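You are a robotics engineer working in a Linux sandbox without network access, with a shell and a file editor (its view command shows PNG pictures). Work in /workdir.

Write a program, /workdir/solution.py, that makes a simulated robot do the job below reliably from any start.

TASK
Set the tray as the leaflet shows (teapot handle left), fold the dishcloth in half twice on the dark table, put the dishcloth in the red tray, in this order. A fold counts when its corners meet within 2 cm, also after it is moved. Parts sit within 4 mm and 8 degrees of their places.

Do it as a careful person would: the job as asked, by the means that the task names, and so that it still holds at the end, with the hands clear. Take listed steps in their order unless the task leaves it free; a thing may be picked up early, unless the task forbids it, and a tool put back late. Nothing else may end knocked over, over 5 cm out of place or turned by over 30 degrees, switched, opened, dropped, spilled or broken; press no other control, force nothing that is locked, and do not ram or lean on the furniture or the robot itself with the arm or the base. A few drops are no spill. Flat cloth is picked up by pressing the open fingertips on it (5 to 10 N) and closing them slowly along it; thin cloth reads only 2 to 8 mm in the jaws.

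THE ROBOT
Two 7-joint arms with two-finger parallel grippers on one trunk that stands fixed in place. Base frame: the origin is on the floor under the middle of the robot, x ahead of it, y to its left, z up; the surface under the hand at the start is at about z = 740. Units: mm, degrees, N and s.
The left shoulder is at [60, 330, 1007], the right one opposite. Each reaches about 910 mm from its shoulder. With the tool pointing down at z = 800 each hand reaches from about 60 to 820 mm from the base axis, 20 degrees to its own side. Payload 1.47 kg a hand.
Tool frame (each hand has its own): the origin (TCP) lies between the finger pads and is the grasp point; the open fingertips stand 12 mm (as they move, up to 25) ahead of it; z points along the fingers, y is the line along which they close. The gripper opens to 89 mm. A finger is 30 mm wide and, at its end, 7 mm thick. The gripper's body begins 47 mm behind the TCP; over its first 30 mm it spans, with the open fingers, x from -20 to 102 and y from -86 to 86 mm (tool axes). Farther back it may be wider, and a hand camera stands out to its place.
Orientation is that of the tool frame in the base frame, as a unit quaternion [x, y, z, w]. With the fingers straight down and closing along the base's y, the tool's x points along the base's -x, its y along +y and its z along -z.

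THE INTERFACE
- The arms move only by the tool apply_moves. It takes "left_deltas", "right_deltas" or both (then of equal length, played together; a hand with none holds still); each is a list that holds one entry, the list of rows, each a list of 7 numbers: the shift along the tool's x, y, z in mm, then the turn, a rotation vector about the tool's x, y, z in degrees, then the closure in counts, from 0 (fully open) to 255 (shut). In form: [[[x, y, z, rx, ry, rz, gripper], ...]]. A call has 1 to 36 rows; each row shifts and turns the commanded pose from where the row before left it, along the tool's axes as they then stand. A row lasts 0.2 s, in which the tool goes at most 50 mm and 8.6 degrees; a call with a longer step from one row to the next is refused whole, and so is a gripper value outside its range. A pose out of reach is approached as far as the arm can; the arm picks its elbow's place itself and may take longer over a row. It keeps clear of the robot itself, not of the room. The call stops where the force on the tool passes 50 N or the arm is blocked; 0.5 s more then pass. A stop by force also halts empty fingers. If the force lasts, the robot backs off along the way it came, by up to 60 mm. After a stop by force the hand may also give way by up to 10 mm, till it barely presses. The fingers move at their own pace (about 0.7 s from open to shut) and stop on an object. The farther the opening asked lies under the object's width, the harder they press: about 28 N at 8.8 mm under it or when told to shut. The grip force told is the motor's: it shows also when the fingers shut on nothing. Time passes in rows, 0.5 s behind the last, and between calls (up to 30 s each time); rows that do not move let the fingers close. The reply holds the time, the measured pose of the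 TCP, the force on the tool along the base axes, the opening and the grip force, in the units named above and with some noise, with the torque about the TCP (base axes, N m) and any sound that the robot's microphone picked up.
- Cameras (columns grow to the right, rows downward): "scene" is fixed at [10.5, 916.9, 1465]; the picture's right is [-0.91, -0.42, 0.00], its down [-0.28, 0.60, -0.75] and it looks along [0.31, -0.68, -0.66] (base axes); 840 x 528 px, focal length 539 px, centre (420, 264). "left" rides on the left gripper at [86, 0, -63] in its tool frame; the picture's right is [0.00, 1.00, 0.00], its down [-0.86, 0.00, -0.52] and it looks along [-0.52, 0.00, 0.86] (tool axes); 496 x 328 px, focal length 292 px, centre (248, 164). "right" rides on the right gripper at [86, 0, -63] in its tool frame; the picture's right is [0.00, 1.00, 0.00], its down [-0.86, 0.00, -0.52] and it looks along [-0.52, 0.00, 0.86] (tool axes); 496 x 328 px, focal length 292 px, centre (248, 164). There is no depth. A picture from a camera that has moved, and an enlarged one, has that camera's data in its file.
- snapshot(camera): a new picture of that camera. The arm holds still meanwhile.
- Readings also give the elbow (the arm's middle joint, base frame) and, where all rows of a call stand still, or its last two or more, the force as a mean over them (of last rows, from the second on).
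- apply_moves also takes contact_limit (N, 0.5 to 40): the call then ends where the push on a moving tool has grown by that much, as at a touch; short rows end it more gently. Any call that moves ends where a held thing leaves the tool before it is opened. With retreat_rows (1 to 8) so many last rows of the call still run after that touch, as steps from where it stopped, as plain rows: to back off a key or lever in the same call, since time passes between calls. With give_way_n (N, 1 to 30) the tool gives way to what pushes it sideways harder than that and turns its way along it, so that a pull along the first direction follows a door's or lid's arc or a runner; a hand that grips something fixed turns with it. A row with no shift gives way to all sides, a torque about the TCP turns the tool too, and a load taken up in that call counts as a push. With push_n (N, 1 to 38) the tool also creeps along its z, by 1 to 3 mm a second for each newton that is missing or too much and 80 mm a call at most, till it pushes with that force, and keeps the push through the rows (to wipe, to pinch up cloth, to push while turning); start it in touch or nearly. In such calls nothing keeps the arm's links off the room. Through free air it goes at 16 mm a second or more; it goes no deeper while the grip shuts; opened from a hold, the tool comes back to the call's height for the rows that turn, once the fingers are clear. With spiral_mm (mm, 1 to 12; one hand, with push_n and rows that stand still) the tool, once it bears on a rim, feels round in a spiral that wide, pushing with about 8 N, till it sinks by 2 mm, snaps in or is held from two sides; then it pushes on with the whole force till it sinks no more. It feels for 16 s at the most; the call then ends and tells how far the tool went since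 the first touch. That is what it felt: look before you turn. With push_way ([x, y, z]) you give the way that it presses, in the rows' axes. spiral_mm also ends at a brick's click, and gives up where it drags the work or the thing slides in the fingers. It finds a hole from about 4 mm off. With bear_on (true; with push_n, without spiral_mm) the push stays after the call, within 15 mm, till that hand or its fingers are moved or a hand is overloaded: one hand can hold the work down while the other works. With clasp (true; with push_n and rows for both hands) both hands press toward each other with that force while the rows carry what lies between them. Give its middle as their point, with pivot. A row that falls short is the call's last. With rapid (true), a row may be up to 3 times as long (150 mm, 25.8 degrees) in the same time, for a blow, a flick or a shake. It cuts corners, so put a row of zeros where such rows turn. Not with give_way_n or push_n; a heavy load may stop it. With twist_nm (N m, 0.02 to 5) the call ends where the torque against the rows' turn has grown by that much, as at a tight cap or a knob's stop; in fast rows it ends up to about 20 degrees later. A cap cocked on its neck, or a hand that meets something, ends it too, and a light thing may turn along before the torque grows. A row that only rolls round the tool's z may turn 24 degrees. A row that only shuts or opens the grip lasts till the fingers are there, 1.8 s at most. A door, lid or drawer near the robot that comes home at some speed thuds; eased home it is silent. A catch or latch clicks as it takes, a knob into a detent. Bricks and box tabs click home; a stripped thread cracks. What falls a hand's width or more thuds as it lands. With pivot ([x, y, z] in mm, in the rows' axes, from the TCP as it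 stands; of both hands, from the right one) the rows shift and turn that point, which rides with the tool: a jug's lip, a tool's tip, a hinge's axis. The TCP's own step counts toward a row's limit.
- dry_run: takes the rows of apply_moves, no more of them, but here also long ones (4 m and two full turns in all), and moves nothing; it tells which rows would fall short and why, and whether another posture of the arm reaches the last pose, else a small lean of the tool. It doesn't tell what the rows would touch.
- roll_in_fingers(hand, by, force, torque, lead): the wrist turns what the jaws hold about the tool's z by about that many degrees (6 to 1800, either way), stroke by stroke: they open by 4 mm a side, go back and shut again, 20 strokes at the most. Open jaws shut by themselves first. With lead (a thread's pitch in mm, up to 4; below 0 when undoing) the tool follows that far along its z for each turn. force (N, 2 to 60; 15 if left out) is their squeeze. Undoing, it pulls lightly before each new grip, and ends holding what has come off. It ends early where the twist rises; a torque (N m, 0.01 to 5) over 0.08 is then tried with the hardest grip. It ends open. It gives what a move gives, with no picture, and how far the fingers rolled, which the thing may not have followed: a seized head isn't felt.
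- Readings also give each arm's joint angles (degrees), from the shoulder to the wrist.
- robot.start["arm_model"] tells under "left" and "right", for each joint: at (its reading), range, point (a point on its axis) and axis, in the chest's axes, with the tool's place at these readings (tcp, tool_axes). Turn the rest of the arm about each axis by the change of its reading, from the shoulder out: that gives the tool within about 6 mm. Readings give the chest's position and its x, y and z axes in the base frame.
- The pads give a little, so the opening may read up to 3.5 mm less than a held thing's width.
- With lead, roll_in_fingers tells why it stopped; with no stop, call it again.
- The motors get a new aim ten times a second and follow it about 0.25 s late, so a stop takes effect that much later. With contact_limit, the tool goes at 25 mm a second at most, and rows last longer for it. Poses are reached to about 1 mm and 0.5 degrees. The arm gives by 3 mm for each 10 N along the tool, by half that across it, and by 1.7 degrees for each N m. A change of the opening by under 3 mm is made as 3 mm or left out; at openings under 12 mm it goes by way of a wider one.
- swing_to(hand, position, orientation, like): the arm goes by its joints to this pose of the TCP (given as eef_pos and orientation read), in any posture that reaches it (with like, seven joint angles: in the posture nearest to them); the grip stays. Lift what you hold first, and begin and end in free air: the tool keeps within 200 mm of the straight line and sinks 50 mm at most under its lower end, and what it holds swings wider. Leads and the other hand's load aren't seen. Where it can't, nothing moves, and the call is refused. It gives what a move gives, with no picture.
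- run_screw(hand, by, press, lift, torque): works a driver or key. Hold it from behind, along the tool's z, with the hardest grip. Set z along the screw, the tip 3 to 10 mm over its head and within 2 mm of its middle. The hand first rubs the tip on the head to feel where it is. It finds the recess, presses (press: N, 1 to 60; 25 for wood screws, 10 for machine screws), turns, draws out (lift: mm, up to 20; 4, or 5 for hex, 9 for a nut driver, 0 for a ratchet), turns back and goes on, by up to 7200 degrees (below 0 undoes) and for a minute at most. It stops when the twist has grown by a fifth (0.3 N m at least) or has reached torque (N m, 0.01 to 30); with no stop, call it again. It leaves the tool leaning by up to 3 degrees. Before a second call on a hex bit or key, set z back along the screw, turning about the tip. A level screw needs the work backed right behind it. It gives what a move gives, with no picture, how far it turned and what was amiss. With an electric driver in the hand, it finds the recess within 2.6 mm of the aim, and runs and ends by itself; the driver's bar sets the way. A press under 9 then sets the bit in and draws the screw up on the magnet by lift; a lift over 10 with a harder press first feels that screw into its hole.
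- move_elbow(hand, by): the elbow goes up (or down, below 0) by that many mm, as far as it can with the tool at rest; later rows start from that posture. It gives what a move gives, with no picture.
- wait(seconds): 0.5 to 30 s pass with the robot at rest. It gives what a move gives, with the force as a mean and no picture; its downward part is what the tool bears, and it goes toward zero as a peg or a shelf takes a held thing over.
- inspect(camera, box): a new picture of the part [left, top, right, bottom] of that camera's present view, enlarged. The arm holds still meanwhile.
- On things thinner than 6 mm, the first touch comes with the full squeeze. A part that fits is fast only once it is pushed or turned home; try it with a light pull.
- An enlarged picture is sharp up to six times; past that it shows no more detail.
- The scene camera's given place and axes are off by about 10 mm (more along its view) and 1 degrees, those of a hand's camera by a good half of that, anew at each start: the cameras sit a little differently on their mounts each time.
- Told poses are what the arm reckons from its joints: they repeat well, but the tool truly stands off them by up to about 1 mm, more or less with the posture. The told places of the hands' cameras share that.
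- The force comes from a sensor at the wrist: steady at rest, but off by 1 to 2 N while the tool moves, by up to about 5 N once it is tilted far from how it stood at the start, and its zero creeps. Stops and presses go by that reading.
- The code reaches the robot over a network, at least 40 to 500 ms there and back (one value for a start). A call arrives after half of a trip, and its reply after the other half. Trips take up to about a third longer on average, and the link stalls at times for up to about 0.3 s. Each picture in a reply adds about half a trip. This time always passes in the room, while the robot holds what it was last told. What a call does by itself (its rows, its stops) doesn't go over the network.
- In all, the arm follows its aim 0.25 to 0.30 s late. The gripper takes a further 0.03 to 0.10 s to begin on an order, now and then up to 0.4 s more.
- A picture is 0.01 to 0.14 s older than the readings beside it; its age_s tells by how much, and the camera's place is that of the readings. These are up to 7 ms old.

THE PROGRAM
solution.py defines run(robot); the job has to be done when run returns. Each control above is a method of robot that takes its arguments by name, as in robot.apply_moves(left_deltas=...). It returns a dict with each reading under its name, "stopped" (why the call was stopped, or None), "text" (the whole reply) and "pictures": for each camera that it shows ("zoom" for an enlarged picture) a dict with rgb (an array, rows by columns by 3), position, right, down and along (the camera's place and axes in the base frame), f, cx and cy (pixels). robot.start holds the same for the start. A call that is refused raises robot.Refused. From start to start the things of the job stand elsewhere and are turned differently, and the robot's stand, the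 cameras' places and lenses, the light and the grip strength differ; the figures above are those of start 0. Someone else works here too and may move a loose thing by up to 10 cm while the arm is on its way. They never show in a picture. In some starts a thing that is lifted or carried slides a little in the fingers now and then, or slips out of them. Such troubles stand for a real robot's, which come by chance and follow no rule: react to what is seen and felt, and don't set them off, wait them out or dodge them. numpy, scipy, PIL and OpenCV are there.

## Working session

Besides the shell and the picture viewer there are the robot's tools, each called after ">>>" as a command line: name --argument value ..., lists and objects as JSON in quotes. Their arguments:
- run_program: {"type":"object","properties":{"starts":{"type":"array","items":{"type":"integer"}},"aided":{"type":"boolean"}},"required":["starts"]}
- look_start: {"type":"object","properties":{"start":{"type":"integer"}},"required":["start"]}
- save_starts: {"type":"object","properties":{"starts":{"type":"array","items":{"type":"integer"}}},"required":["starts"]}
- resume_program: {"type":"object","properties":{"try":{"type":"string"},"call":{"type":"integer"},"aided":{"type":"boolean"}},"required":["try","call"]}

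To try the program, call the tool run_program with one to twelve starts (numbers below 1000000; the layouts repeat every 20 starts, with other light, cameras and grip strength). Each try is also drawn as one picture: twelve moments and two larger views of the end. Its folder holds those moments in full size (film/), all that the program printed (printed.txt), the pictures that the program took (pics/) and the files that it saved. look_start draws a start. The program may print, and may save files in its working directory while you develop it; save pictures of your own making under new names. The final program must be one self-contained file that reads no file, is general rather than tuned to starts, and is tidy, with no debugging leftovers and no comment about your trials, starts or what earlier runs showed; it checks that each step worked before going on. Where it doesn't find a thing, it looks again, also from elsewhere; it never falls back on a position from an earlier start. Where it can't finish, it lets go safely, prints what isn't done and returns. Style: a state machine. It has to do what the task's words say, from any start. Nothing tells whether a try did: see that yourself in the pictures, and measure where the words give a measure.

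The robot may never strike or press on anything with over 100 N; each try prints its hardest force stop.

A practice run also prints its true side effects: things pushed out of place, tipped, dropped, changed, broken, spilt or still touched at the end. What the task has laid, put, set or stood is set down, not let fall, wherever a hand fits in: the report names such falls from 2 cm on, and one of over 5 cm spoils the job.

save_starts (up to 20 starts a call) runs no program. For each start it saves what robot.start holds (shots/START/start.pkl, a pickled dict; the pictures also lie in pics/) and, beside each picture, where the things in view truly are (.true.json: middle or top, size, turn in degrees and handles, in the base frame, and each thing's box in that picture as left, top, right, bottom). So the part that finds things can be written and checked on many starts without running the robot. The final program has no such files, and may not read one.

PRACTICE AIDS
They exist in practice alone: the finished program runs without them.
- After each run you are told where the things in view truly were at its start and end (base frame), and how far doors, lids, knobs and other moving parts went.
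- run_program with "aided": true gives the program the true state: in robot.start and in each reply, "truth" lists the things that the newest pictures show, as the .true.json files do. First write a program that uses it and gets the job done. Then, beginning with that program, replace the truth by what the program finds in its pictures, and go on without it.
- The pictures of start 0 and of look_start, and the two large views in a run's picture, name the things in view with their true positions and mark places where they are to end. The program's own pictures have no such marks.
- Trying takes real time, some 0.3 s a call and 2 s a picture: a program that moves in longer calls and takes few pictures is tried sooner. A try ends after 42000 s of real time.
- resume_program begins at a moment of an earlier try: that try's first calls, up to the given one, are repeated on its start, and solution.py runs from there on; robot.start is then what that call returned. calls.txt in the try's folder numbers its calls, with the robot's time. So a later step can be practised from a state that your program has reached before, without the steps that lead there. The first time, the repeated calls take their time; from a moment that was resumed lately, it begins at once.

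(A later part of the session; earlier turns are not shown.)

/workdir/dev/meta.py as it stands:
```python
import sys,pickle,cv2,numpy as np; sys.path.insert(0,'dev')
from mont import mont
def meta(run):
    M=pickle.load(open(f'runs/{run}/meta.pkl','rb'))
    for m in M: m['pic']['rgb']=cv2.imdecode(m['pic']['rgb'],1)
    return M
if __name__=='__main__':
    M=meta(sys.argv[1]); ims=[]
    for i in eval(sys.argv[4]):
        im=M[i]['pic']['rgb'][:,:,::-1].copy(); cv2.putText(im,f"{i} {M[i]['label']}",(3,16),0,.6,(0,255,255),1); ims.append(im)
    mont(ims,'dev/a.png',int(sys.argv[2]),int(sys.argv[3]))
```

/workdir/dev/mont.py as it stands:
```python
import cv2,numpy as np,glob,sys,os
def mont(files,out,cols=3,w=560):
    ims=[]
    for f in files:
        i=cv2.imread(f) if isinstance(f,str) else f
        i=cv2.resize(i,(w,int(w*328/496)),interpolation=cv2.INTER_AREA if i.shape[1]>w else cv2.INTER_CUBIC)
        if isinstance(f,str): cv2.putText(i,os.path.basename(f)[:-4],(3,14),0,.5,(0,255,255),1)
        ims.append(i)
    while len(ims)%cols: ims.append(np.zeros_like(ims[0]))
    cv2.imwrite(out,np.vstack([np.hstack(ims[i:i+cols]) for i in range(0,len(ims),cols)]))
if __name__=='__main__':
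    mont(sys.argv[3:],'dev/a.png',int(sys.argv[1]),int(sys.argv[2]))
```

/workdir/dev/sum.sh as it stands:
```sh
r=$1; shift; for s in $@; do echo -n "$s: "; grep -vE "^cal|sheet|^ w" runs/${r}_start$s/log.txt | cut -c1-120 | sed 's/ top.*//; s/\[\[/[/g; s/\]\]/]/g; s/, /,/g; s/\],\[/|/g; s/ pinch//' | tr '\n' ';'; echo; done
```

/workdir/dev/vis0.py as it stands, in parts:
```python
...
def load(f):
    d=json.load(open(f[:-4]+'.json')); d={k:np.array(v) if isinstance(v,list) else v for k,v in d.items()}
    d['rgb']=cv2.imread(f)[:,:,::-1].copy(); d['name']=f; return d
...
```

```bash
cd /workdir; for i in 3 4 5 6 7; do echo "--- e$i"; cut -c1-220 dev/e$i.py | head -30; done; ls runs
```

```text
--- e3
def run(robot):
    b=Bot(robot)
    key=round(robot.start['left_eef_pos'][0])
    #            W  tail iny zend tilt open diag
    par={392:(30,5,15,12,0,80,0),386:(30,5,15,25,25,80,0),466:(40,8,15,20,0,89,0),442:(24,4,15,10,0,60,0),407:(30,18,0,15,0,80,1),420:(30,5,15,12,0,80,2)}[key]
    W,tail,iny,zend,tilt,wo,diag=par; H=110
    log('PARAM',key,par)
    C,t=cloth(b); C0=C
    home(b,'right',[420,C[:,1].min()-50,1000],Rz(120)@DOWN)
    home(b,'left',[420,C[:,1].max()+150,1000],Rz(120)@DOWN)
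    ix=C[:,0].argsort(); n=ix[:2][C[ix[:2],1].argsort()]; f=ix[2:][C[ix[2:],1].argsort()]
    NR,NL=C[n]; FR,FL=C[f]
    ex=unit((FL-NL)*[1,1,0]); ey=np.cross(Z,ex)
    R={h:Rz(90+heading(ex))@DOWN for h in b.g}
    inx=W/2+tail
    if diag==1:
        inx=iny=inx/2**.5; R={'left':Rz(45+heading(ex))@DOWN,'right':Rz(135+heading(ex))@DOWN}
    if diag==2:
        inx,iny=3,inx; R={h:Rz(180+heading(ex))@DOWN for h in b.g}
    P={'left':NL+ex*inx-ey*iny,'right':NR+ex*inx+ey*iny}
    def at(D,z): return {h:np.r_[D[h][:2],z] for h in D}
    b.go2({h:[(at(P,900)[h],R[h],G(W)),(at(P,775)[h],R[h]),(at(P,744+tip(W))[h],R[h])] for h in P},hold=1)
    def pics(tag,sc=True,hand=False):
        if sc: b.zoom('scene',(NL+FR)/2+[0,0,50],190)
        if hand: robot.snapshot(camera='right')
        b.last=robot.wait(seconds=.5); c=cloth(b)[0]; r=b.last
        log(tag,'NR NL FR FL',c[np.r_[n,f]].astype(int).tolist(),'w',r['left_gripper_width'],r['right_gripper_width'],r['left_finger_force'],r['right_finger_force'],'err',(c[n]-c[f]).astype(int).tolist())
        return c
    r0=b.last
    r=b.go2({h:[(None,None,None,3)] for h in P},push_n=10,bear_on=True)
--- e4
def run(robot):
    b=Bot(robot); h='right'
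    rng=np.random.default_rng(int(robot.start['left_eef_pos'][0]*10))
    C,t=cloth(b)
    home(b,'left',[420,400,1000],Rz(180)@DOWN)
    home(b,'right',[420,C[:,1].min(),950],Rz(120)@DOWN)
    ix=C[:,0].argsort(); n=ix[:2][C[ix[:2],1].argsort()]; f=ix[2:][C[ix[2:],1].argsort()]
    for k in range(14):
        b.last=robot.wait(seconds=.5); C=cloth(b)[0]
        NR,NL=C[n]; FR,FL=C[f]
        ex=unit((FR-NR)*[1,1,0]); ey=unit((NL-NR)*[1,1,0])
        W=[30,40,50,70][rng.integers(4)]; F=[6,10,14][rng.integers(3)]; tail=9; slow=[3.5,8,100][rng.integers(3)]
        sg=1 if k%2 else -1
        P=(NR if sg>0 else FR)+sg*ex*(W/2+tail)+ey*18
        R=Rz(90+heading(ex))@DOWN
        b.go(h,[(np.r_[P[:2],810],R,G(W)),(np.r_[P[:2],744+tip(W)],R)],hold=1)
        r0=b.last
        r=b.go(h,[(None,None,None,3)],push_n=F,bear_on=True)
        tq=R.T@(np.array(r[h+'_ft_torque'])-r0[h+'_ft_torque']); Rm=b.pose(h)[1]; z1=r[h+'_eef_pos'][2]
        kk=max(int((W-13)/slow),0)
        r2=b.go(h,([(None,None,G(13),kk)] if kk else [])+[(None,None,255,1),(None,None,255,2)],push_n=F)
        if k<4: robot.snapshot(camera=h)
        b.go(h,[(np.r_[P[:2],790],R)],step=15,hold=1); r3=b.last
        log(f"W{W} F{F} slow{slow} sg{sg} Fz={r[h+'_force'][2]} z={z1-tip(W):.1f} bal={tq[0]/(F*(W+7)/2000):.2f} tilt={np.degrees(Rm[2,1]):.2f},{np.degrees(Rm[2,0]):.2f} -> w={r2[h+'_gripper_width']} ff={r2[h+'_finger_fo
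        b.go(h,[(np.r_[P[:2],775]-sg*ex*6,R),(None,None,G(70),1),(np.r_[P[:2],820],R)],step=15)
    b.zoom('scene',(NL+FR)/2+[0,0,50],190)
--- e5
def run(robot):
    b=Bot(robot); sn=start_no(robot)
    #       mode W  tail iny zend tilt open yawturn
    par={9:('x',36,9,18,12,0,80,0),11:('x',36,9,18,25,35,80,0),8:('y',36,9,8,15,40,70,0),10:('d',36,16,0,12,0,70,90),17:('e',36,-8,18,12,20,70,0),1:('r',30,22,0,12,0,70,90)}[sn]
    mode,W,tail,iny,zend,tilt,wo,yt=par; H=110
    log('PARAM',sn,par)
    C,t=cloth(b)
    home(b,'right',[420,C[:,1].min()-50,1000],Rz(120)@DOWN)
    home(b,'left',[420,C[:,1].max()+150,1000],Rz(150)@DOWN)
    ix=C[:,0].argsort(); n=ix[:2][C[ix[:2],1].argsort()]; f=ix[2:][C[ix[2:],1].argsort()]
    NR,NL=C[n]; FR,FL=C[f]
    ex=unit((FL-NL)*[1,1,0]); ey=np.cross(Z,ex); a=heading(ex)
    inx=W/2+tail; sg={'left':-1,'right':1}; ci={'left':1,'right':0}
    yaw={'left':90,'right':90}
    if mode=='d': inx=iny=inx/2**.5; yaw={'left':225,'right':135}
    if mode=='r': inx=iny=tail/2**.5; yaw={'left':135,'right':45}
    if mode=='y': inx,iny=iny,inx; yaw={'left':180,'right':180}
    R={h:Rz(yaw[h]+a)@DOWN for h in b.g}
    def at(p,z): return np.r_[p[:2],z]
    def now():
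        b.last=robot.wait(seconds=.5); return cloth(b)[0]
    def pics(tag,sc=True,hand=False):
        if sc: b.zoom('scene',(NL+FR)/2+[0,0,50],190)
        if hand: robot.snapshot(camera='right')
        c=now(); r=b.last
        log(tag,'NR NL FR FL',c[np.r_[n,f]].astype(int).tolist(),'w',r['left_gripper_width'],r['right_gripper_width'],'err',(c[n]-c[f]).astype(int).tolist())
        return c
    P={}
    for h in ('left','right'):
        for k in range(3):
--- e6
def run(robot):
    b=Bot(robot); sn=start_no(robot)
    W,two,tilt,zend={9:(50,0,30,20),11:(60,1,30,20),8:(70,0,30,25),10:(85,1,30,20),12:(60,0,0,10),1:(70,1,40,25)}[sn]
    log('PARAM',sn,W,two,tilt,zend)
    C,t=cloth(b)
    home(b,'right',[420,C[:,1].min()-50,1000],Rz(120)@DOWN)
    home(b,'left',[420,C[:,1].max()+150,1000],Rz(200)@DOWN)
    ix=C[:,0].argsort(); n=ix[:2][C[ix[:2],1].argsort()]; f=ix[2:][C[ix[2:],1].argsort()]; o=np.r_[n,f]
    def state(tag):
        c=now(b)[o]; log(tag,'NR NL FR FL',c.astype(int).tolist(),'e1',(c[:2]-c[2:]).astype(int)[:,:2].tolist(),'e2',(c[[0,2]]-c[[1,3]]).astype(int)[:,:2].tolist()); return c
    for k in range(3):
        NR,NL,FR,FL=state('flat')
        ex=unit((FL-NL+FR-NR)*[1,1,0]); ey=np.cross(Z,ex); a=heading(ex)
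        P={'left':(NL+FL)/2-ey*20,'right':(NR+FR)/2+ey*20}; R={h:Rz(90+a)@DOWN for h in P}
        if pinch(b,P,R,W): break
    state('lifted')
    mid=(P['left']+P['right'])/2
    lay(b,P,R,-ex,171.5-W/2,ex*(325-mid[0])+ey*10,tilt,zend); robot.snapshot(camera='right')
    b.go2({h:[(None,None,G(25),1),(None,None,None,2),(b.c[h][0]-ex*25+Z*12,None),(b.c[h][0]-ex*45+Z*80,None)] for h in P},step=15)
    NR,NL,FR,FL=c=state('fold1')
    b.go('left',[([350,300,1000],Rz(180)@DOWN)])
    M=c.mean(0)-ex*84
    b.view('right',M,180,25,330); robot.snapshot(camera='right')
    if not two: P={'right':M}; R={'right':Rz(180+a)@DOWN}
    else:
        P={'right':M+ex*66,'left':M-ex*62}; R={'right':Rz(180+a)@DOWN,'left':Rz(360+a)@DOWN}
        b.go('right',[(at(P['right'],900),R['right'])]); home(b,'left',at(P['left']+ey*150,950),R['left'])
    for k in range(1):
        if pinch(b,P,R,W,thick=4): break
    robot.snapshot(camera='right'); state('lifted')
--- e7
def run(robot):
    b=Bot(robot); sn=start_no(robot); rng=np.random.default_rng(sn)
    C,t=cloth(b)
    home(b,'right',[420,C[:,1].min()-50,1000],Rz(120)@DOWN)
    home(b,'left',[420,C[:,1].max()+150,1000],Rz(150)@DOWN)
    ix=C[:,0].argsort(); n=ix[:2][C[ix[:2],1].argsort()]; f=ix[2:][C[ix[2:],1].argsort()]; o=np.r_[n,f]
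    for k in range(10):
        NR,NL,FR,FL=now(b)[o]
        ex=unit((FL-NL+FR-NR)*[1,1,0]); ey=np.cross(Z,ex); a=heading(ex)
        W=[45,57,69,80,89][rng.integers(5)]; F=[5,8,14,20][rng.integers(4)]; rate=[3.2,6][rng.integers(2)]; off=[0,0,-6,6,11][rng.integers(5)]
        P={'left':(NL+FL)/2-ey*22+ex*off,'right':(NR+FR)/2+ey*22+ex*off}; R={h:Rz(90+a)@DOWN for h in P}
        b.go2({h:[(at(P[h],790),R[h],G(W)),(at(P[h],744+tip(W)),R[h])] for h in P},hold=1)
        r0=b.last
        r=b.go2({h:[(None,None,None,3)] for h in P},push_n=F,bear_on=True)
        bal={h:(R[h].T@(np.array(r[h+'_ft_torque'])-r0[h+'_ft_torque']))[0]/(F*(W+7)/2000) for h in P}
        ws=np.linspace(W,14,int((W-14)/rate)+1)[1:]
        r2=b.go2({h:[(b.c[h][0]+Z*(tip(w)-tip(W)),None,G(w),1) for w in ws]+[(None,None,255,1),(None,None,255,2)] for h in P},push_n=F)
        c=now(b)[o]
        if k<2: robot.snapshot(camera='right')
        b.go2({h:[(at(P[h],810),R[h])] for h in P},step=15,hold=1)
        for h in P: b.c[h]=(b.pose(h)[0],b.c[h][1])
        c2=now(b)[o]
        for h,i,N,Fa in (('right',0,NR,FR),('left',1,NL,FL)):
            log(f"{k} {h[0]} len{(Fa-N)@ex:.0f} W{W} F{F} r{rate} off{off} z{r[h+'_eef_pos'][2]-tip(W):.1f} bal{bal[h]:.2f} Fe{r2[h+'_force'][2]} shift {(c[i]-N)@ex:.0f} {(Fa-c[i+2])@ex:.0f} asym {(c2[i]+c2[i+2]-N-Fa)@ex
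        # undo: down, open under pressure, then stroke both halves outward
        b.go2({h:[(at(P[h],770),R[h])] for h in P},step=15,hold=1)
        for sg in (1,-1):
            b.go2({h:[(at(P[h],775),R[h],G(50),1),(at(P[h],800),R[h]),(at(P[h]+ex*sg*95,800),R[h],G(20)),(at(P[h]+ex*sg*95,769),R[h])] for h in P},hold=1) if sg>0 else b.go2({h:[(at(b.c[h][0],800),R[h]),(at(P[h]+ex*sg*95
            c=now(b)[o]
            d={'right':((FR-c[2]) if sg>0 else (NR-c[0])),'left':((FL-c[3]) if sg>0 else (NL-c[1]))}
002_start9
003_start9
004_start9
005_start9
006_start11
007_start1
007_start11
007_start16
007_start2
007_start3
007_start7
008_start11
008_start16
008_start7
009_start1
009_start10
009_start11
009_start17
009_start8
009_start9
010_start1
010_start10
010_start11
010_start17
010_start8
010_start9
011_start1
011_start10
011_start11
011_start12
011_start8
011_start9
012_start10
012_start11
012_start12
012_start8
013_start12
014_start10
014_start13
014_start15
014_start5
014_start7
014_start9
015_start10
016_start10
016_start18
016_start2
016_start7
016_start9
017_start10
017_start11
017_start16
017_start18
017_start2
017_start7
017_start8
017_start9
018_start8
019_start10
019_start11
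019_start16
019_start18
019_start2
019_start7
019_start8
019_start9
020_start10
020_start17
021_start2
022_start2
023_start1
023_start10
023_start11
023_start13
023_start15
023_start16
023_start18
023_start2
023_start5
023_start7
023_start8
023_start9
```

```bash
cd /workdir; sh dev/sum.sh 023 7 9 10 16 18 8 11 1 15; python3 - <<'E'
import sys; sys.path.insert(0,'dev')
from meta import meta
M=meta('023_start9'); print([(i,m['label'],m['arm']) for i,m in enumerate(M)])
print([t for t in M[-1]['truth'] if t['name']=='dishcloth'])
E
```

```text
7: PAR (68,22,'soft',30,0,66,0,'soft');fold1 e1 [-5,2|1,2] e2 [2,-274|8,-274] max 276; bal [-0.1,-0.2] z [2.2,1.5] [4.0,2.2] w [7.3,7.3] [3.5,7.3];lifted e1 [-2,1|-20,28] e2 [21,-217|3,-190] max 219;fold2 e1 [-6,20|-25,30] e2 [7,-85|-12,-75] max 105; bal [0.5] z [3.4] [6.1] w [6.8] [5.9];lifted e1 [-6,16|-28,39] e2 [3,-74|-19,-51] max 90;tray e1 [-2,0|-16,49] e2 [-10,-8|-24,41] max 51;
9: PAR (60,20,'rise',30,0,66,0,'rise');fold1 e1 [-5,4|-4,5] e2 [4,-274|5,-273] max 278; bal [-0.3,-0.3] z [1.1,1.8] [2.4,2.6] w [4.7,3.7] [4.0,3.7];lifted e1 [-5,1|2,10] e2 [-21,-215|-14,-206] max 216;fold2 e1 [-8,12|-4,12] e2 [-34,-3|-30,-3] max 39; bal [0.8] z [2.9] [4.1] w [4.0] [4.0];lifted e1 [-9,11|-3,13] e2 [-34,-1|-28,1] max 38;tray e1 [-12,16|-4,16] e2 [-26,0|-18,0] max 34;
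10: PAR (68,20,'rise',30,0,66,0,'soft');fold1 e1 [-4,2|-1,3] e2 [3,-273|6,-272] max 275; bal [-0.0,-0.3] z [1.3,2.5] [2.3,2.9] w [3.0,3.7] [2.2,3.7];lifted e1 [-5,-12|-2,13] e2 [7,-207|10,-182] max 207;fold2 e1 [6,19|-3,18] e2 [-5,-8|-14,-9] max 29; bal [0.9] z [2.5] [5.5] w [6.3] [3.0];lifted e1 [3,18|2,25] e2 [-5,-5|-6,2] max 25;tray e1 [-6,14|10,14] e2 [-5,-5|11,-5] max 19;
16: PAR (60,22,'soft',30,0,72,0,'soft');fold1 e1 [-8,4|-3,5] e2 [4,-274|9,-273] max 278; bal [0.1,-0.3] z [1.4,1.4] [2.2,2.3] w [2.5,2.9] [2.5,2.9];lifted e1 [-9,-4|-15,12] e2 [14,-236|8,-220] max 236;fold2 e1 [-101,-75|-145,38] e2 [27,-115|-17,-2] max 149; bal [1.0] z [1.5] [1.3] w [6.8] [6.8];lifted e1 [-99,-72|-166,65] e2 [53,-138|-14,-1] max 178;tray e1 [-145,70|-188,98] e2 [31,-27|-12,1] max 212;
18: PAR (68,22,'soft',30,0,72,0,'rise');fold1 e1 [-4,2|0,3] e2 [1,-273|5,-272] max 275; bal [-0.1,0.2] z [1.3,1.9] [2.9,2.5] w [4.4,11.8] [4.4,11.8];lifted e1 [-1,1|-2,10] e2 [-8,-212|-9,-203] max 213;fold2 e1 [-37,21|-72,62] e2 [15,-33|-20,8] max 95; bal [1.0] z [3.5] [5.4] w [11.1] [7.8];lifted e1 [-40,30|-84,81] e2 [18,-35|-26,16] max 116;tray e1 [-38,36|-73,71] e2 [9,-9|-26,26] max 108;
8: PAR (60,20,'rise',30,0,72,0,'soft');fold1 e1 [-7,2|1,3] e2 [1,-274|9,-273] max 276; bal [-0.4,-0.4] z [1.0,2.1] [2.5,2.5] w [8.3,4.4] [8.1,4.4];lifted e1 [0,0|-2,15] e2 [-20,-212|-22,-197] max 212;fold2 e1 [1,8|-7,18] e2 [-30,0|-38,10] max 41; bal [1.0] z [2.6] [6.2] w [3.1] [3.1];lifted e1 [0,8|14,18] e2 [-29,-2|-15,8] max 30;tray e1 [-4,-5|21,12] e2 [-23,0|2,17] max 24;
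11: PAR (68,20,'rise',30,0,72,0,'rise');fold1 e1 [0,7|-1,6] e2 [-8,-273|-9,-274] max 280; bal [-0.4,-0.4] z [0.9,1.6] [1.5,1.9] w [8.9,12.7] [4.1,12.4];lifted e1 [0,3|1,16] e2 [-20,-218|-19,-205] max 221;fold2 e1 [-41,-11|-56,57] e2 [-4,-68|-19,0] max 79; bal [0.7] z [3.0] [3.8] w [6.5] [3.5];lifted e1 [-42,1|-53,64] e2 [-6,-58|-17,5] max 83;tray e1 [-26,22|-46,55] e2 [3,-24|-17,9] max 76;
1: PAR (60,22,'soft',30,0,72,12,'rise');fold1 e1 [-5,4|-1,4] e2 [4,-274|8,-274] max 278; bal [-0.5,-0.3] z [1.2,2.4] [4.8,4.7] w [2.3,3.9] [2.3,3.9];lifted e1 [-3,-1|0,13] e2 [-10,-217|-7,-203] max 217;fold2 e1 [-24,38|-7,16] e2 [-21,-8|-4,-30] max 46; bal [1.0] z [3.3] [5.0] w [9.8] [8.6];lifted e1 [-24,39|-7,17] e2 [-21,-4|-4,-26] max 45;tray e1 [-24,47|-6,18] e2 [-19,-2|-1,-31] max 52;
15: PAR (68,20,'rise',30,0,72,12,'soft');fold1 e1 [-7,2|1,2] e2 [-6,-274|2,-274] max 276; bal [-0.3,-0.6] z [0.9,2.3] [2.1,2.7] w [9.1,4.8] [4.0,4.8];lifted e1 [-8,2|7,-1] e2 [-16,-180|-1,-183] max 183;fold2 e1 [-11,5|4,-1] e2 [-25,-4|-10,-10] max 25; bal [0.9] z [2.6] [9.0] w [3.6] [3.2];lifted e1 [-12,6|24,10] e2 [-23,-4|13,0] max 26;tray e1 [-12,1|30,8] e2 [-22,0|20,7] max 32;
[(0, 'run', 'left'), (1, 'look_at', 'right'), (2, 'look_at', 'right'), (3, 'look_at', 'right'), (4, 'look_at', 'right'), (5, 'look_at', 'right'), (6, 'lifted2', 'left'), (7, 'lifted2', 'right'), (8, 'look_at', 'right'), (9, 'lifted3', 'right'), (10, 'look_at', 'right')]
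[{'name': 'dishcloth', 'centre': [452.0, -411.0, 751.0], 'corners': [[371.0, -467.0, 746.0], [536.0, -489.0, 749.0], [541.0, -340.0, 746.0], [358.0, -360.0, 746.0]], 'top_z': 779.0, 'own_corners': [[541.0, -340.0, 746.0], [515.0, -340.0, 746.0], [527.0, -356.0, 746.0], [545.0, -356.0, 748.0]], 'lies_open': 0.28}]
```

```bash
cd /workdir; python3 - <<'E'
import sys,cv2; sys.path.insert(0,'dev')
from meta import meta
from mont import mont
ims=[]
for s in (9,10,8):
    M=meta(f'023_start{s}')
    for i in (5,6,7,8):
        im=M[i]['pic']['rgb'][:,:,::-1].copy(); cv2.putText(im,f"s{s} {i} {M[i]['label']} {M[i]['arm']}",(3,16),0,.6,(0,255,255),1); ims.append(im)
mont(ims,'dev/a.png',4,1984)
E
```

```text
(no output)
```

View /workdir/dev/a.png

```text
read_image /workdir/dev/a.png failed: ret.returncode=1, ret.stderr=b'convert: the picture is 7936x3936 pixels; each side may be at most 4096\n'
```

```bash
cd /workdir; python3 -c "
import cv2; a=cv2.imread('dev/a.png'); cv2.imwrite('dev/a.png',cv2.resize(a,None,fx=.25,fy=.25,interpolation=cv2.INTER_AREA))"
```

```text
(no output)
```

View /workdir/dev/a.png

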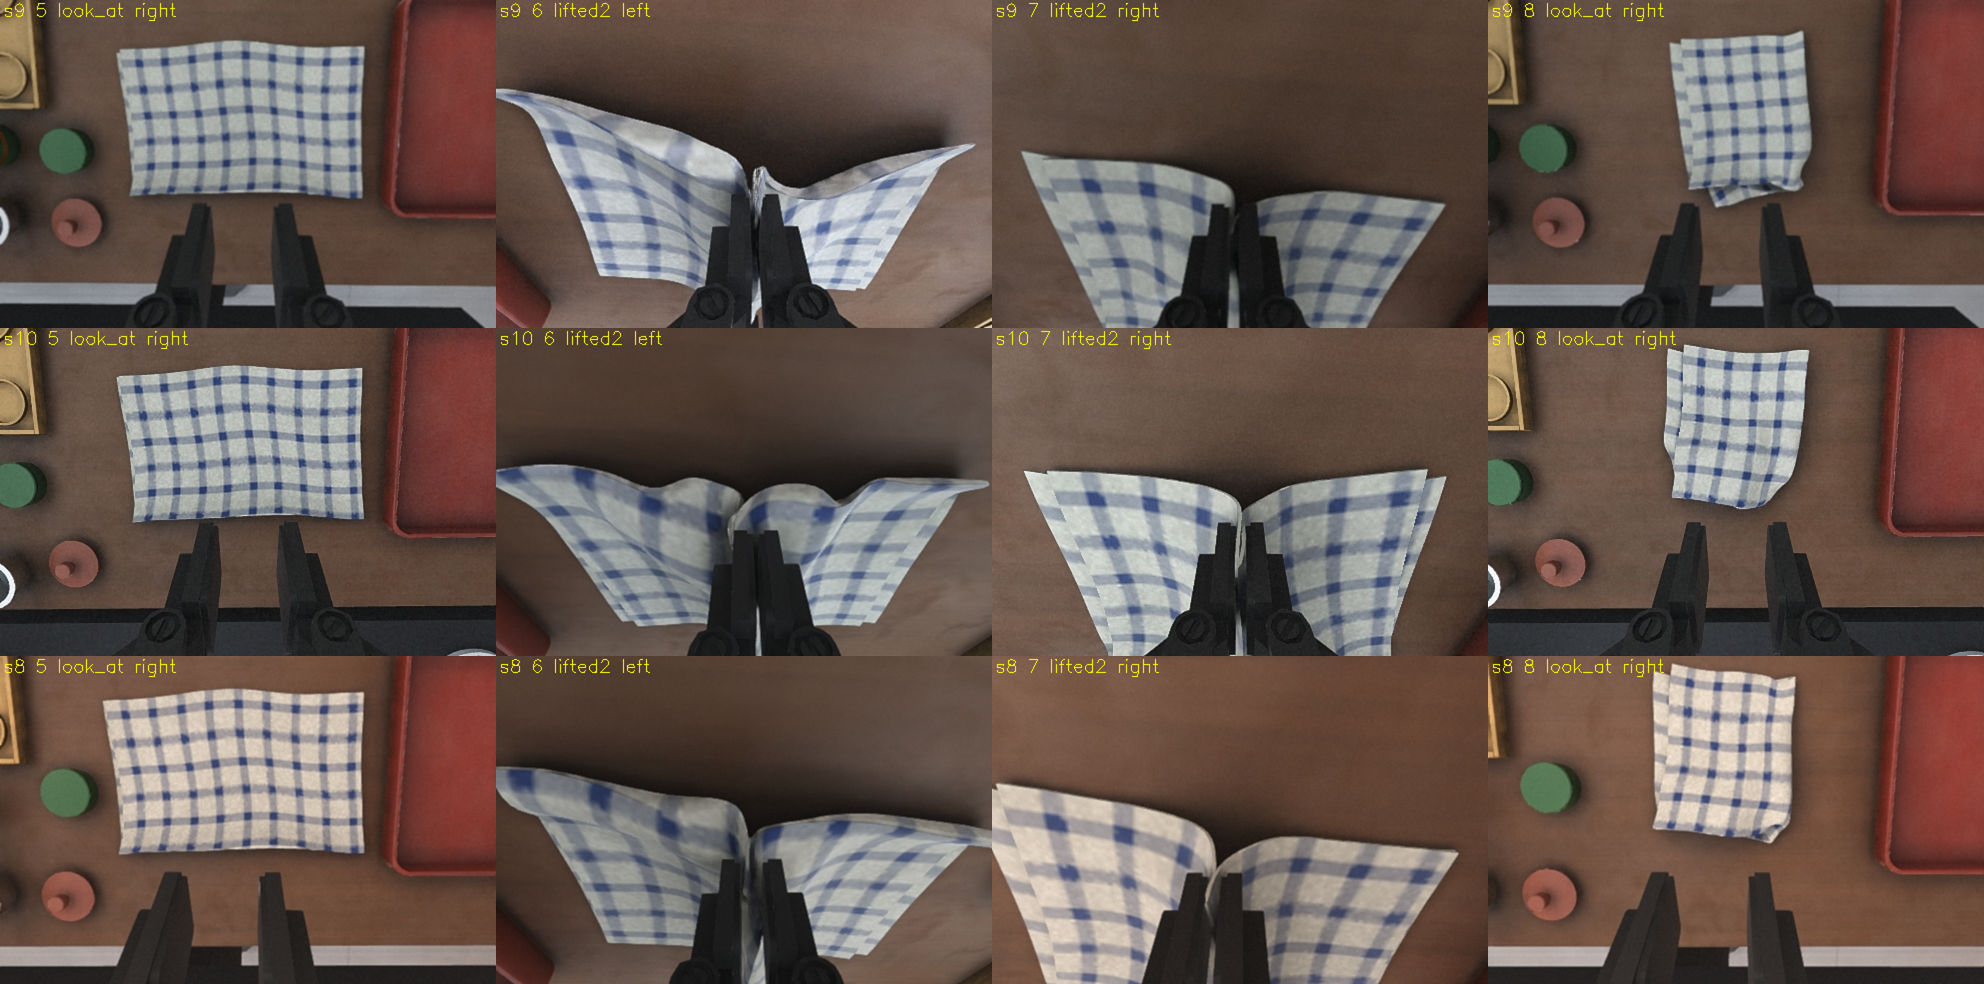

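```bash
cd /workdir; for r in 009 010; do for d in runs/${r}_*; do echo "== $d"; (cat $d/log.txt 2>/dev/null || cat $d/printed.txt) | grep -E "PARAM|err" | sed 's/NR NL FR FL.*w / /' | cut -c1-150 | head -8; done; done; sed -n 30,59p dev/e5.py | cut -c1-240; ls runs/010_start9 runs/010_start9/pics | head -30
```

```text
== runs/009_start1
PARAM 420 (30, 5, 15, 12, 0, 80, 2)
lifted  0.0 0.0 20.6 23.0 err [[-337, -6, 0], [-335, -17, -1]]
dragged  0.0 0.0 20.7 22.7 err [[-337, -6, 0], [-335, -17, -1]]
end  0.0 0.0 19.6 23.3 err [[-337, -6, 0], [-335, -17, -1]]
open  80.0 79.6 0.0 0.0 err [[-337, -6, 0], [-335, -17, -1]]
up  80.0 79.6 0.0 0.1 err [[-337, -6, 0], [-335, -17, -1]]
== runs/009_start10
PARAM 442 (24, 4, 15, 10, 0, 60, 0)
lifted  0.0 0.0 21.0 21.8 err [[-342, -15, 0], [-338, -18, -1]]
dragged  0.0 0.0 20.6 21.3 err [[-342, -15, 0], [-338, -18, -1]]
end  0.0 0.0 21.1 21.9 err [[-342, -15, 0], [-338, -18, -1]]
open  59.9 59.9 0.1 0.0 err [[-342, -15, 0], [-338, -18, -1]]
up  59.9 59.9 0.0 0.1 err [[-342, -15, 0], [-338, -18, -1]]
== runs/009_start11
PARAM 386 (30, 5, 15, 25, 25, 80, 0)
lifted  0.0 0.0 22.7 23.2 err [[-338, 15, 0], [-338, 3, -1]]
dragged  0.0 0.0 22.6 23.0 err [[-338, 15, 0], [-338, 3, -1]]
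end  0.0 0.0 22.9 23.2 err [[-338, 15, 0], [-338, 3, -1]]
open  79.9 79.9 0.0 0.0 err [[-338, 15, 0], [-338, 3, -1]]
up  79.9 79.9 0.0 0.0 err [[-338, 15, 0], [-338, 3, -1]]
== runs/009_start17
PARAM 407 (30, 18, 0, 15, 0, 80, 1)
lifted  0.0 0.0 19.7 19.8 err [[-335, 9, 0], [-332, -4, -1]]
dragged  0.0 0.0 19.6 19.9 err [[-335, 9, 0], [-332, -4, -1]]
end  0.0 0.0 20.0 19.4 err [[-335, 9, 0], [-332, -4, -1]]
open  80.1 80.1 0.0 0.0 err [[-335, 9, 0], [-332, -4, -1]]
up  80.1 80.1 0.0 0.0 err [[-335, 9, 0], [-332, -4, -1]]
== runs/009_start8
PARAM 466 (40, 8, 15, 20, 0, 89, 0)
lifted  0.0 2.1 22.5 28.6 err [[-312, 33, 5], [-340, 13, -1]]
dragged  0.0 2.1 22.8 28.0 err [[-310, 43, 13], [-339, 24, -1]]
end  0.0 2.1 22.5 27.3 err [[-40, 13, 10], [-247, -135, -1]]
open  88.9 88.4 0.0 0.1 err [[-37, 3, 3], [-247, -135, -1]]
up  88.9 88.4 0.0 0.1 err [[-37, 3, 3], [-247, -135, -1]]
== runs/009_start9
PARAM 392 (30, 5, 15, 12, 0, 80, 0)
lifted  0.0 2.5 15.4 27.7 err [[-306, 2, 10], [-336, -16, -1]]
dragged  0.0 2.5 16.6 27.6 err [[-301, 21, 19], [-336, 1, -1]]
end  0.0 2.5 16.4 28.0 err [[-22, 4, 7], [-228, -166, -1]]
open  80.0 79.7 0.0 0.1 err [[-39, -1, 0], [-228, -166, -1]]
up  80.0 79.7 0.1 0.1 err [[-39, -1, 0], [-228, -166, -1]]
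== runs/010_start1
PARAM 1 ('r', 30, 22, 0, 12, 0, 70, 90)
lifted  2.3 2.3 err [[-320, 24, 27], [-332, 8, 17]]
dragged  2.3 2.3 err [[-318, 31, 40], [-332, 15, 31]]
end  2.0 2.7 err [[-5, 2, 29], [-4, -8, 20]]
open  70.6 69.4 err [[7, 32, 53], [3, -19, 8]]
up  70.6 69.4 err [[-33, 2, 8], [-6, -14, 1]]
== runs/010_start10
PARAM 10 ('d', 36, 16, 0, 12, 0, 70, 90)
lifted  2.2 1.9 err [[-312, 18, 0], [-283, -51, 0]]
dragged  2.2 1.9 err [[-304, 27, 7], [-282, -49, 12]]
end  1.9 2.2 err [[-11, 30, 3], [-19, -53, 5]]
open  69.9 69.9 err [[-36, 17, 3], [-29, -55, 1]]
up  69.9 69.9 err [[-25, 15, 2], [-30, -55, 2]]
== runs/010_start11
PARAM 11 ('x', 36, 9, 18, 25, 35, 80, 0)
lifted  2.4 1.9 err [[-296, 38, 0], [-295, 23, 4]]
dragged  2.4 1.9 err [[-293, 38, 5], [-297, 23, 18]]
end  2.4 2.4 err [[-33, 16, 13], [-33, 1, 32]]
open  79.7 79.9 err [[-22, 4, 2], [-29, -5, 3]]
up  79.7 79.9 err [[-22, 4, 2], [-29, -5, 3]]
== runs/010_start17
PARAM 17 ('e', 36, -8, 18, 12, 20, 70, 0)
lifted  2.1 2.4 err [[-298, 18, 11], [-308, -1, 9]]
dragged  2.1 2.4 err [[-296, 16, 25], [-308, -8, 24]]
end  2.1 2.4 err [[-13, 5, 13], [-32, 1, 14]]
open  70.3 69.6 err [[-44, 6, 3], [-43, 10, 6]]
up  70.3 69.6 err [[-44, 6, 3], [-44, 10, 9]]
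== runs/010_start8
PARAM 8 ('y', 36, 9, 8, 15, 40, 70, 0)
lifted  1.6 5.2 err [[-335, 40, 0], [-333, -5, 9]]
dragged  1.6 5.2 err [[-330, 58, 5], [-335, 4, 20]]
end  1.6 2.3 err [[-36, 37, 34], [-32, -18, 53]]
open  69.7 69.7 err [[-51, 34, 2], [-27, -9, 2]]
up  69.7 69.7 err [[-51, 34, 2], [-27, -9, 2]]
== runs/010_start9
PARAM 9 ('x', 36, 9, 18, 12, 0, 80, 0)
lifted  2.5 2.5 err [[-299, 11, 0], [-295, -3, 2]]
dragged  2.5 2.5 err [[-294, 17, 12], [-296, 2, 13]]
end  2.5 2.5 err [[-25, 8, 3], [-31, -3, 4]]
open  79.7 79.7 err [[-19, 6, 4], [-32, -7, 2]]
up  79.7 79.7 err [[-19, 6, 4], [-32, -7, 2]]
        for k in range(3):
            c=now(); w=W+10*k
            P[h]=c[n[ci[h]]]+ex*(inx+(5*k if mode in'xe' else 0))+ey*sg[h]*(iny+(5*k if mode=='y' else 0))
            b.go(h,[(at(P[h],860),R[h],G(w)),(at(P[h],775),R[h]),(at(P[h],744+tip(w)),R[h])],hold=1)
            r0=b.last
            r=b.go(h,[(None,None,None,3)],push_n=8,bear_on=True)
            bal=(R[h].T@(np.array(r[h+'_ft_torque'])-r0[h+'_ft_torque']))[0]/(8*(w+7)/2000)
            r2=b.go(h,[(None,None,G(14),4),(None,None,255,1),(None,None,255,2)],push_n=8)
            robot.snapshot(camera=h)
            b.go(h,[(at(P[h],780),R[h])],step=15,hold=1); b.c[h]=(b.pose(h)[0],b.c[h][1])
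            log(h,k,'bal %.2f'%bal,'z %.1f'%(r[h+'_eef_pos'][2]-tip(w)),'F',r[h+'_force'],'w',r2[h+'_gripper_width'],b.last[h+'_gripper_width'])
            if b.last[h+'_gripper_width']>.8: break
    c=pics('lifted',False)
    back=max(20,c[f][:,0].max()-560)
    P={h:P[h]-ex*back for h in P}
    b.go2({h:[(at(P[h],790),R[h])] for h in P},step=15,hold=1)
    c=pics('dragged',False); FR,FL=c[f]
    Q={'left':FL-ex*inx-ey*iny,'right':FR-ex*inx+ey*iny}
    if mode in 'xed': Q={h:Q[h]+ex*W/4 for h in Q}
    def arc(f):
        o={}
        for h in P:
            T=Rot.from_rotvec(ey*tilt*f,degrees=True).as_matrix()@Rz(sg[h]*yt*f)@R[h]
            o[h]=(P[h]+(Q[h]-P[h])*(1-np.cos(f*np.pi))/2+Z*(zend*f+H*np.sin(f*np.pi))-T[:,2]*25,T)
        return o
    b.go2({h:[arc(f)[h] for f in (.15,.25,.35,.5,.65,.8,.9,1)] for h in P},step=20); pics('end',False,True)
    b.go2({h:[(None,None,G(wo),1),(None,None,None,3)] for h in P}); pics('open',False,True)
    b.go2({h:[(at(b.c[h][0],900),None)] for h in P},step=20); pics('up',False)
    b.go('left',[([400,300,1000],None)])
    b.view('right',(FR+FL)/2-ex*85,90,25,330); robot.snapshot(camera='right')
runs/010_start9:
calls.txt
film
film.png
log.txt
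pics
printed.txt
solution.py

runs/010_start9/pics:
000_left.json
000_left.png
000_right.json
000_right.png
000_scene.json
000_scene.png
009_left.json
009_left.png
017_left.json
017_left.png
025_right.json
025_right.png
033_right.json
033_right.png
036_right.json
036_right.png
044_right.json
044_right.png
```

```bash
cd /workdir; python3 - <<'E'
import cv2,glob,numpy as np
rows=[]
for s in (9,11,17):
    f=sorted(glob.glob(f'runs/010_start{s}/pics/*_right.png'))[1:]
    ims=[cv2.imread(x) for x in f[-4:]]
    for im,x in zip(ims,f[-4:]): cv2.putText(im,f's{s} '+x[-13:-4],(3,16),0,.6,(0,255,255),1)
    rows.append(np.hstack(ims))
cv2.imwrite('dev/a.png',np.vstack(rows))
E
```

```text
(no output)
```

View /workdir/dev/a.png

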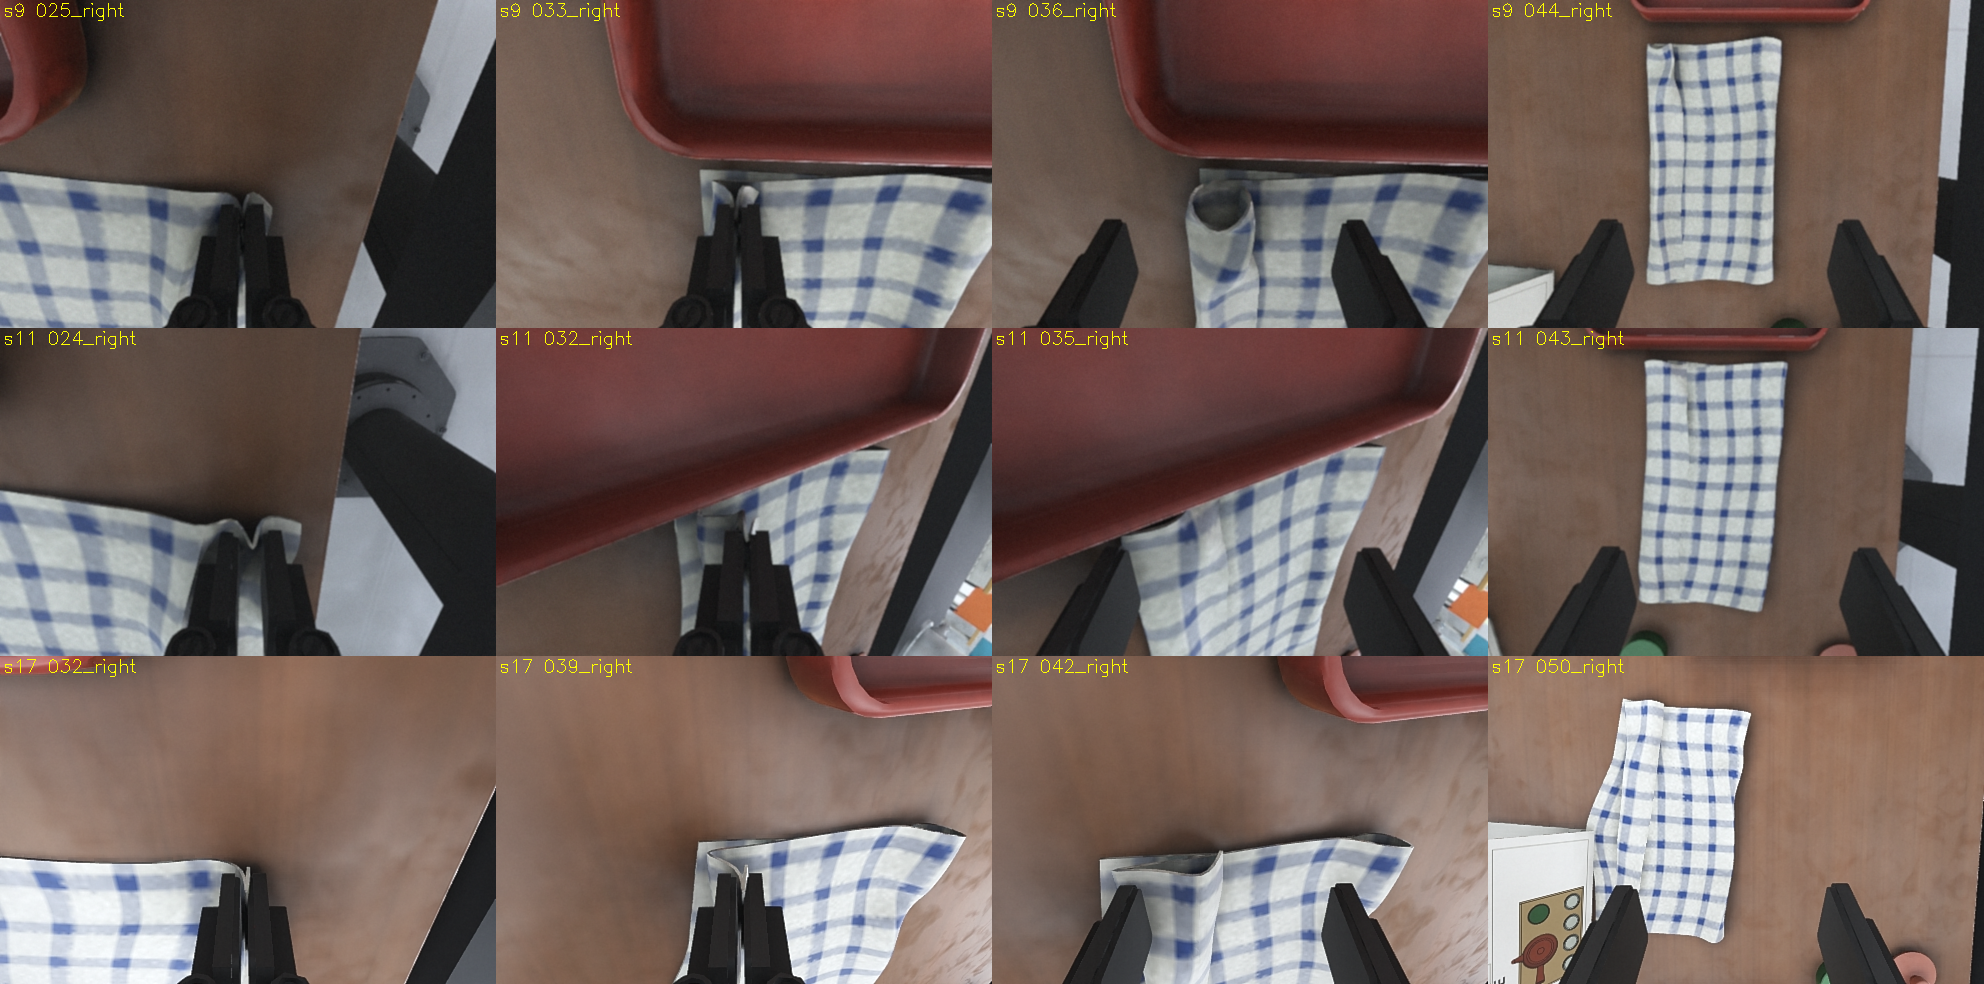

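```bash
cd /workdir; python3 - <<'E'
import json,glob
for s in range(20):
    T=[]
    for f in glob.glob(f'shots/{s}/pics/*.true.json'):
        d=json.load(open(f)); T+= d if isinstance(d,list) else d.get('things',[])
    tr=[t for t in T if t['name']=='bamboo tea tray']
    if not tr: print(s,None); continue
    c=tr[0]['centre']; P=[t for t in T if t['name'] in('clay teapot','tea strainer','teapot lid','green tea caddy','caddy lid','tasting cup')]
    low=sorted({(round(t['centre'][1]-c[1]+225),round(t['centre'][0]),t['name'][:9]) for t in P})[:2]
    print(s,'table',round(c[0]+45),round(c[1]-225),low)
E
cat dev/keys.py | cut -c1-300
```

```text
0 table 530 0 [(55, 247, 'teapot li'), (66, 338, 'caddy lid')]
1 table 630 0 [(60, 431, 'caddy lid'), (77, 327, 'teapot li')]
2 table 630 -100 [(47, 507, 'caddy lid'), (67, 353, 'teapot li')]
3 table 580 -50 [(67, 292, 'teapot li'), (69, 397, 'caddy lid')]
4 table 530 0 [(51, 339, 'caddy lid'), (69, 259, 'teapot li')]
5 table 630 -100 [(39, 577, 'green tea'), (70, 352, 'teapot li')]
6 table 530 0 [(75, 262, 'teapot li'), (152, 349, 'green tea')]
7 table 630 50 [(72, 452, 'caddy lid'), (76, 331, 'teapot li')]
8 table 580 50 [(43, 417, 'caddy lid'), (56, 299, 'teapot li')]
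9 table 580 0 [(62, 314, 'teapot li'), (66, 400, 'caddy lid')]
10 table 530 100 [(70, 244, 'teapot li'), (124, 341, 'caddy lid')]
11 table 630 50 [(44, 576, 'caddy lid'), (59, 345, 'teapot li')]
12 table 530 50 [(51, 267, 'teapot li'), (59, 350, 'caddy lid')]
13 table 630 -100 [(43, 443, 'caddy lid'), (69, 352, 'teapot li')]
14 table 530 0 [(65, 251, 'teapot li'), (73, 352, 'caddy lid')]
15 table 580 100 [(66, 287, 'teapot li'), (69, 401, 'caddy lid')]
16 table 630 0 [(55, 433, 'caddy lid'), (78, 352, 'teapot li')]
17 table 530 0 [(61, 259, 'teapot li'), (68, 342, 'caddy lid')]
18 table 630 -100 [(55, 366, 'teapot li'), (68, 442, 'caddy lid')]
19 table 630 0 [(41, 415, 'caddy lid'), (69, 331, 'teapot li')]
KEYS={0: [403, 363, 1054], 1: [420, 261, 1034], 2: [444, 130, 1059], 3: [400, 232, 1036], 4: [366, 284, 1084], 5: [424, 184, 1013], 6: [394, 242, 1077], 7: [427, 322, 1044], 8: [466, 387, 1014], 9: [392, 245, 1054], 10: [442, 433, 1057], 11: [386, 254, 1084], 12: [477, 405, 1020], 13: [445, 128, 100
def start_no(robot):
    p=np.array(robot.start['left_eef_pos']); return min(KEYS,key=lambda k:np.linalg.norm(p-KEYS[k]))
```

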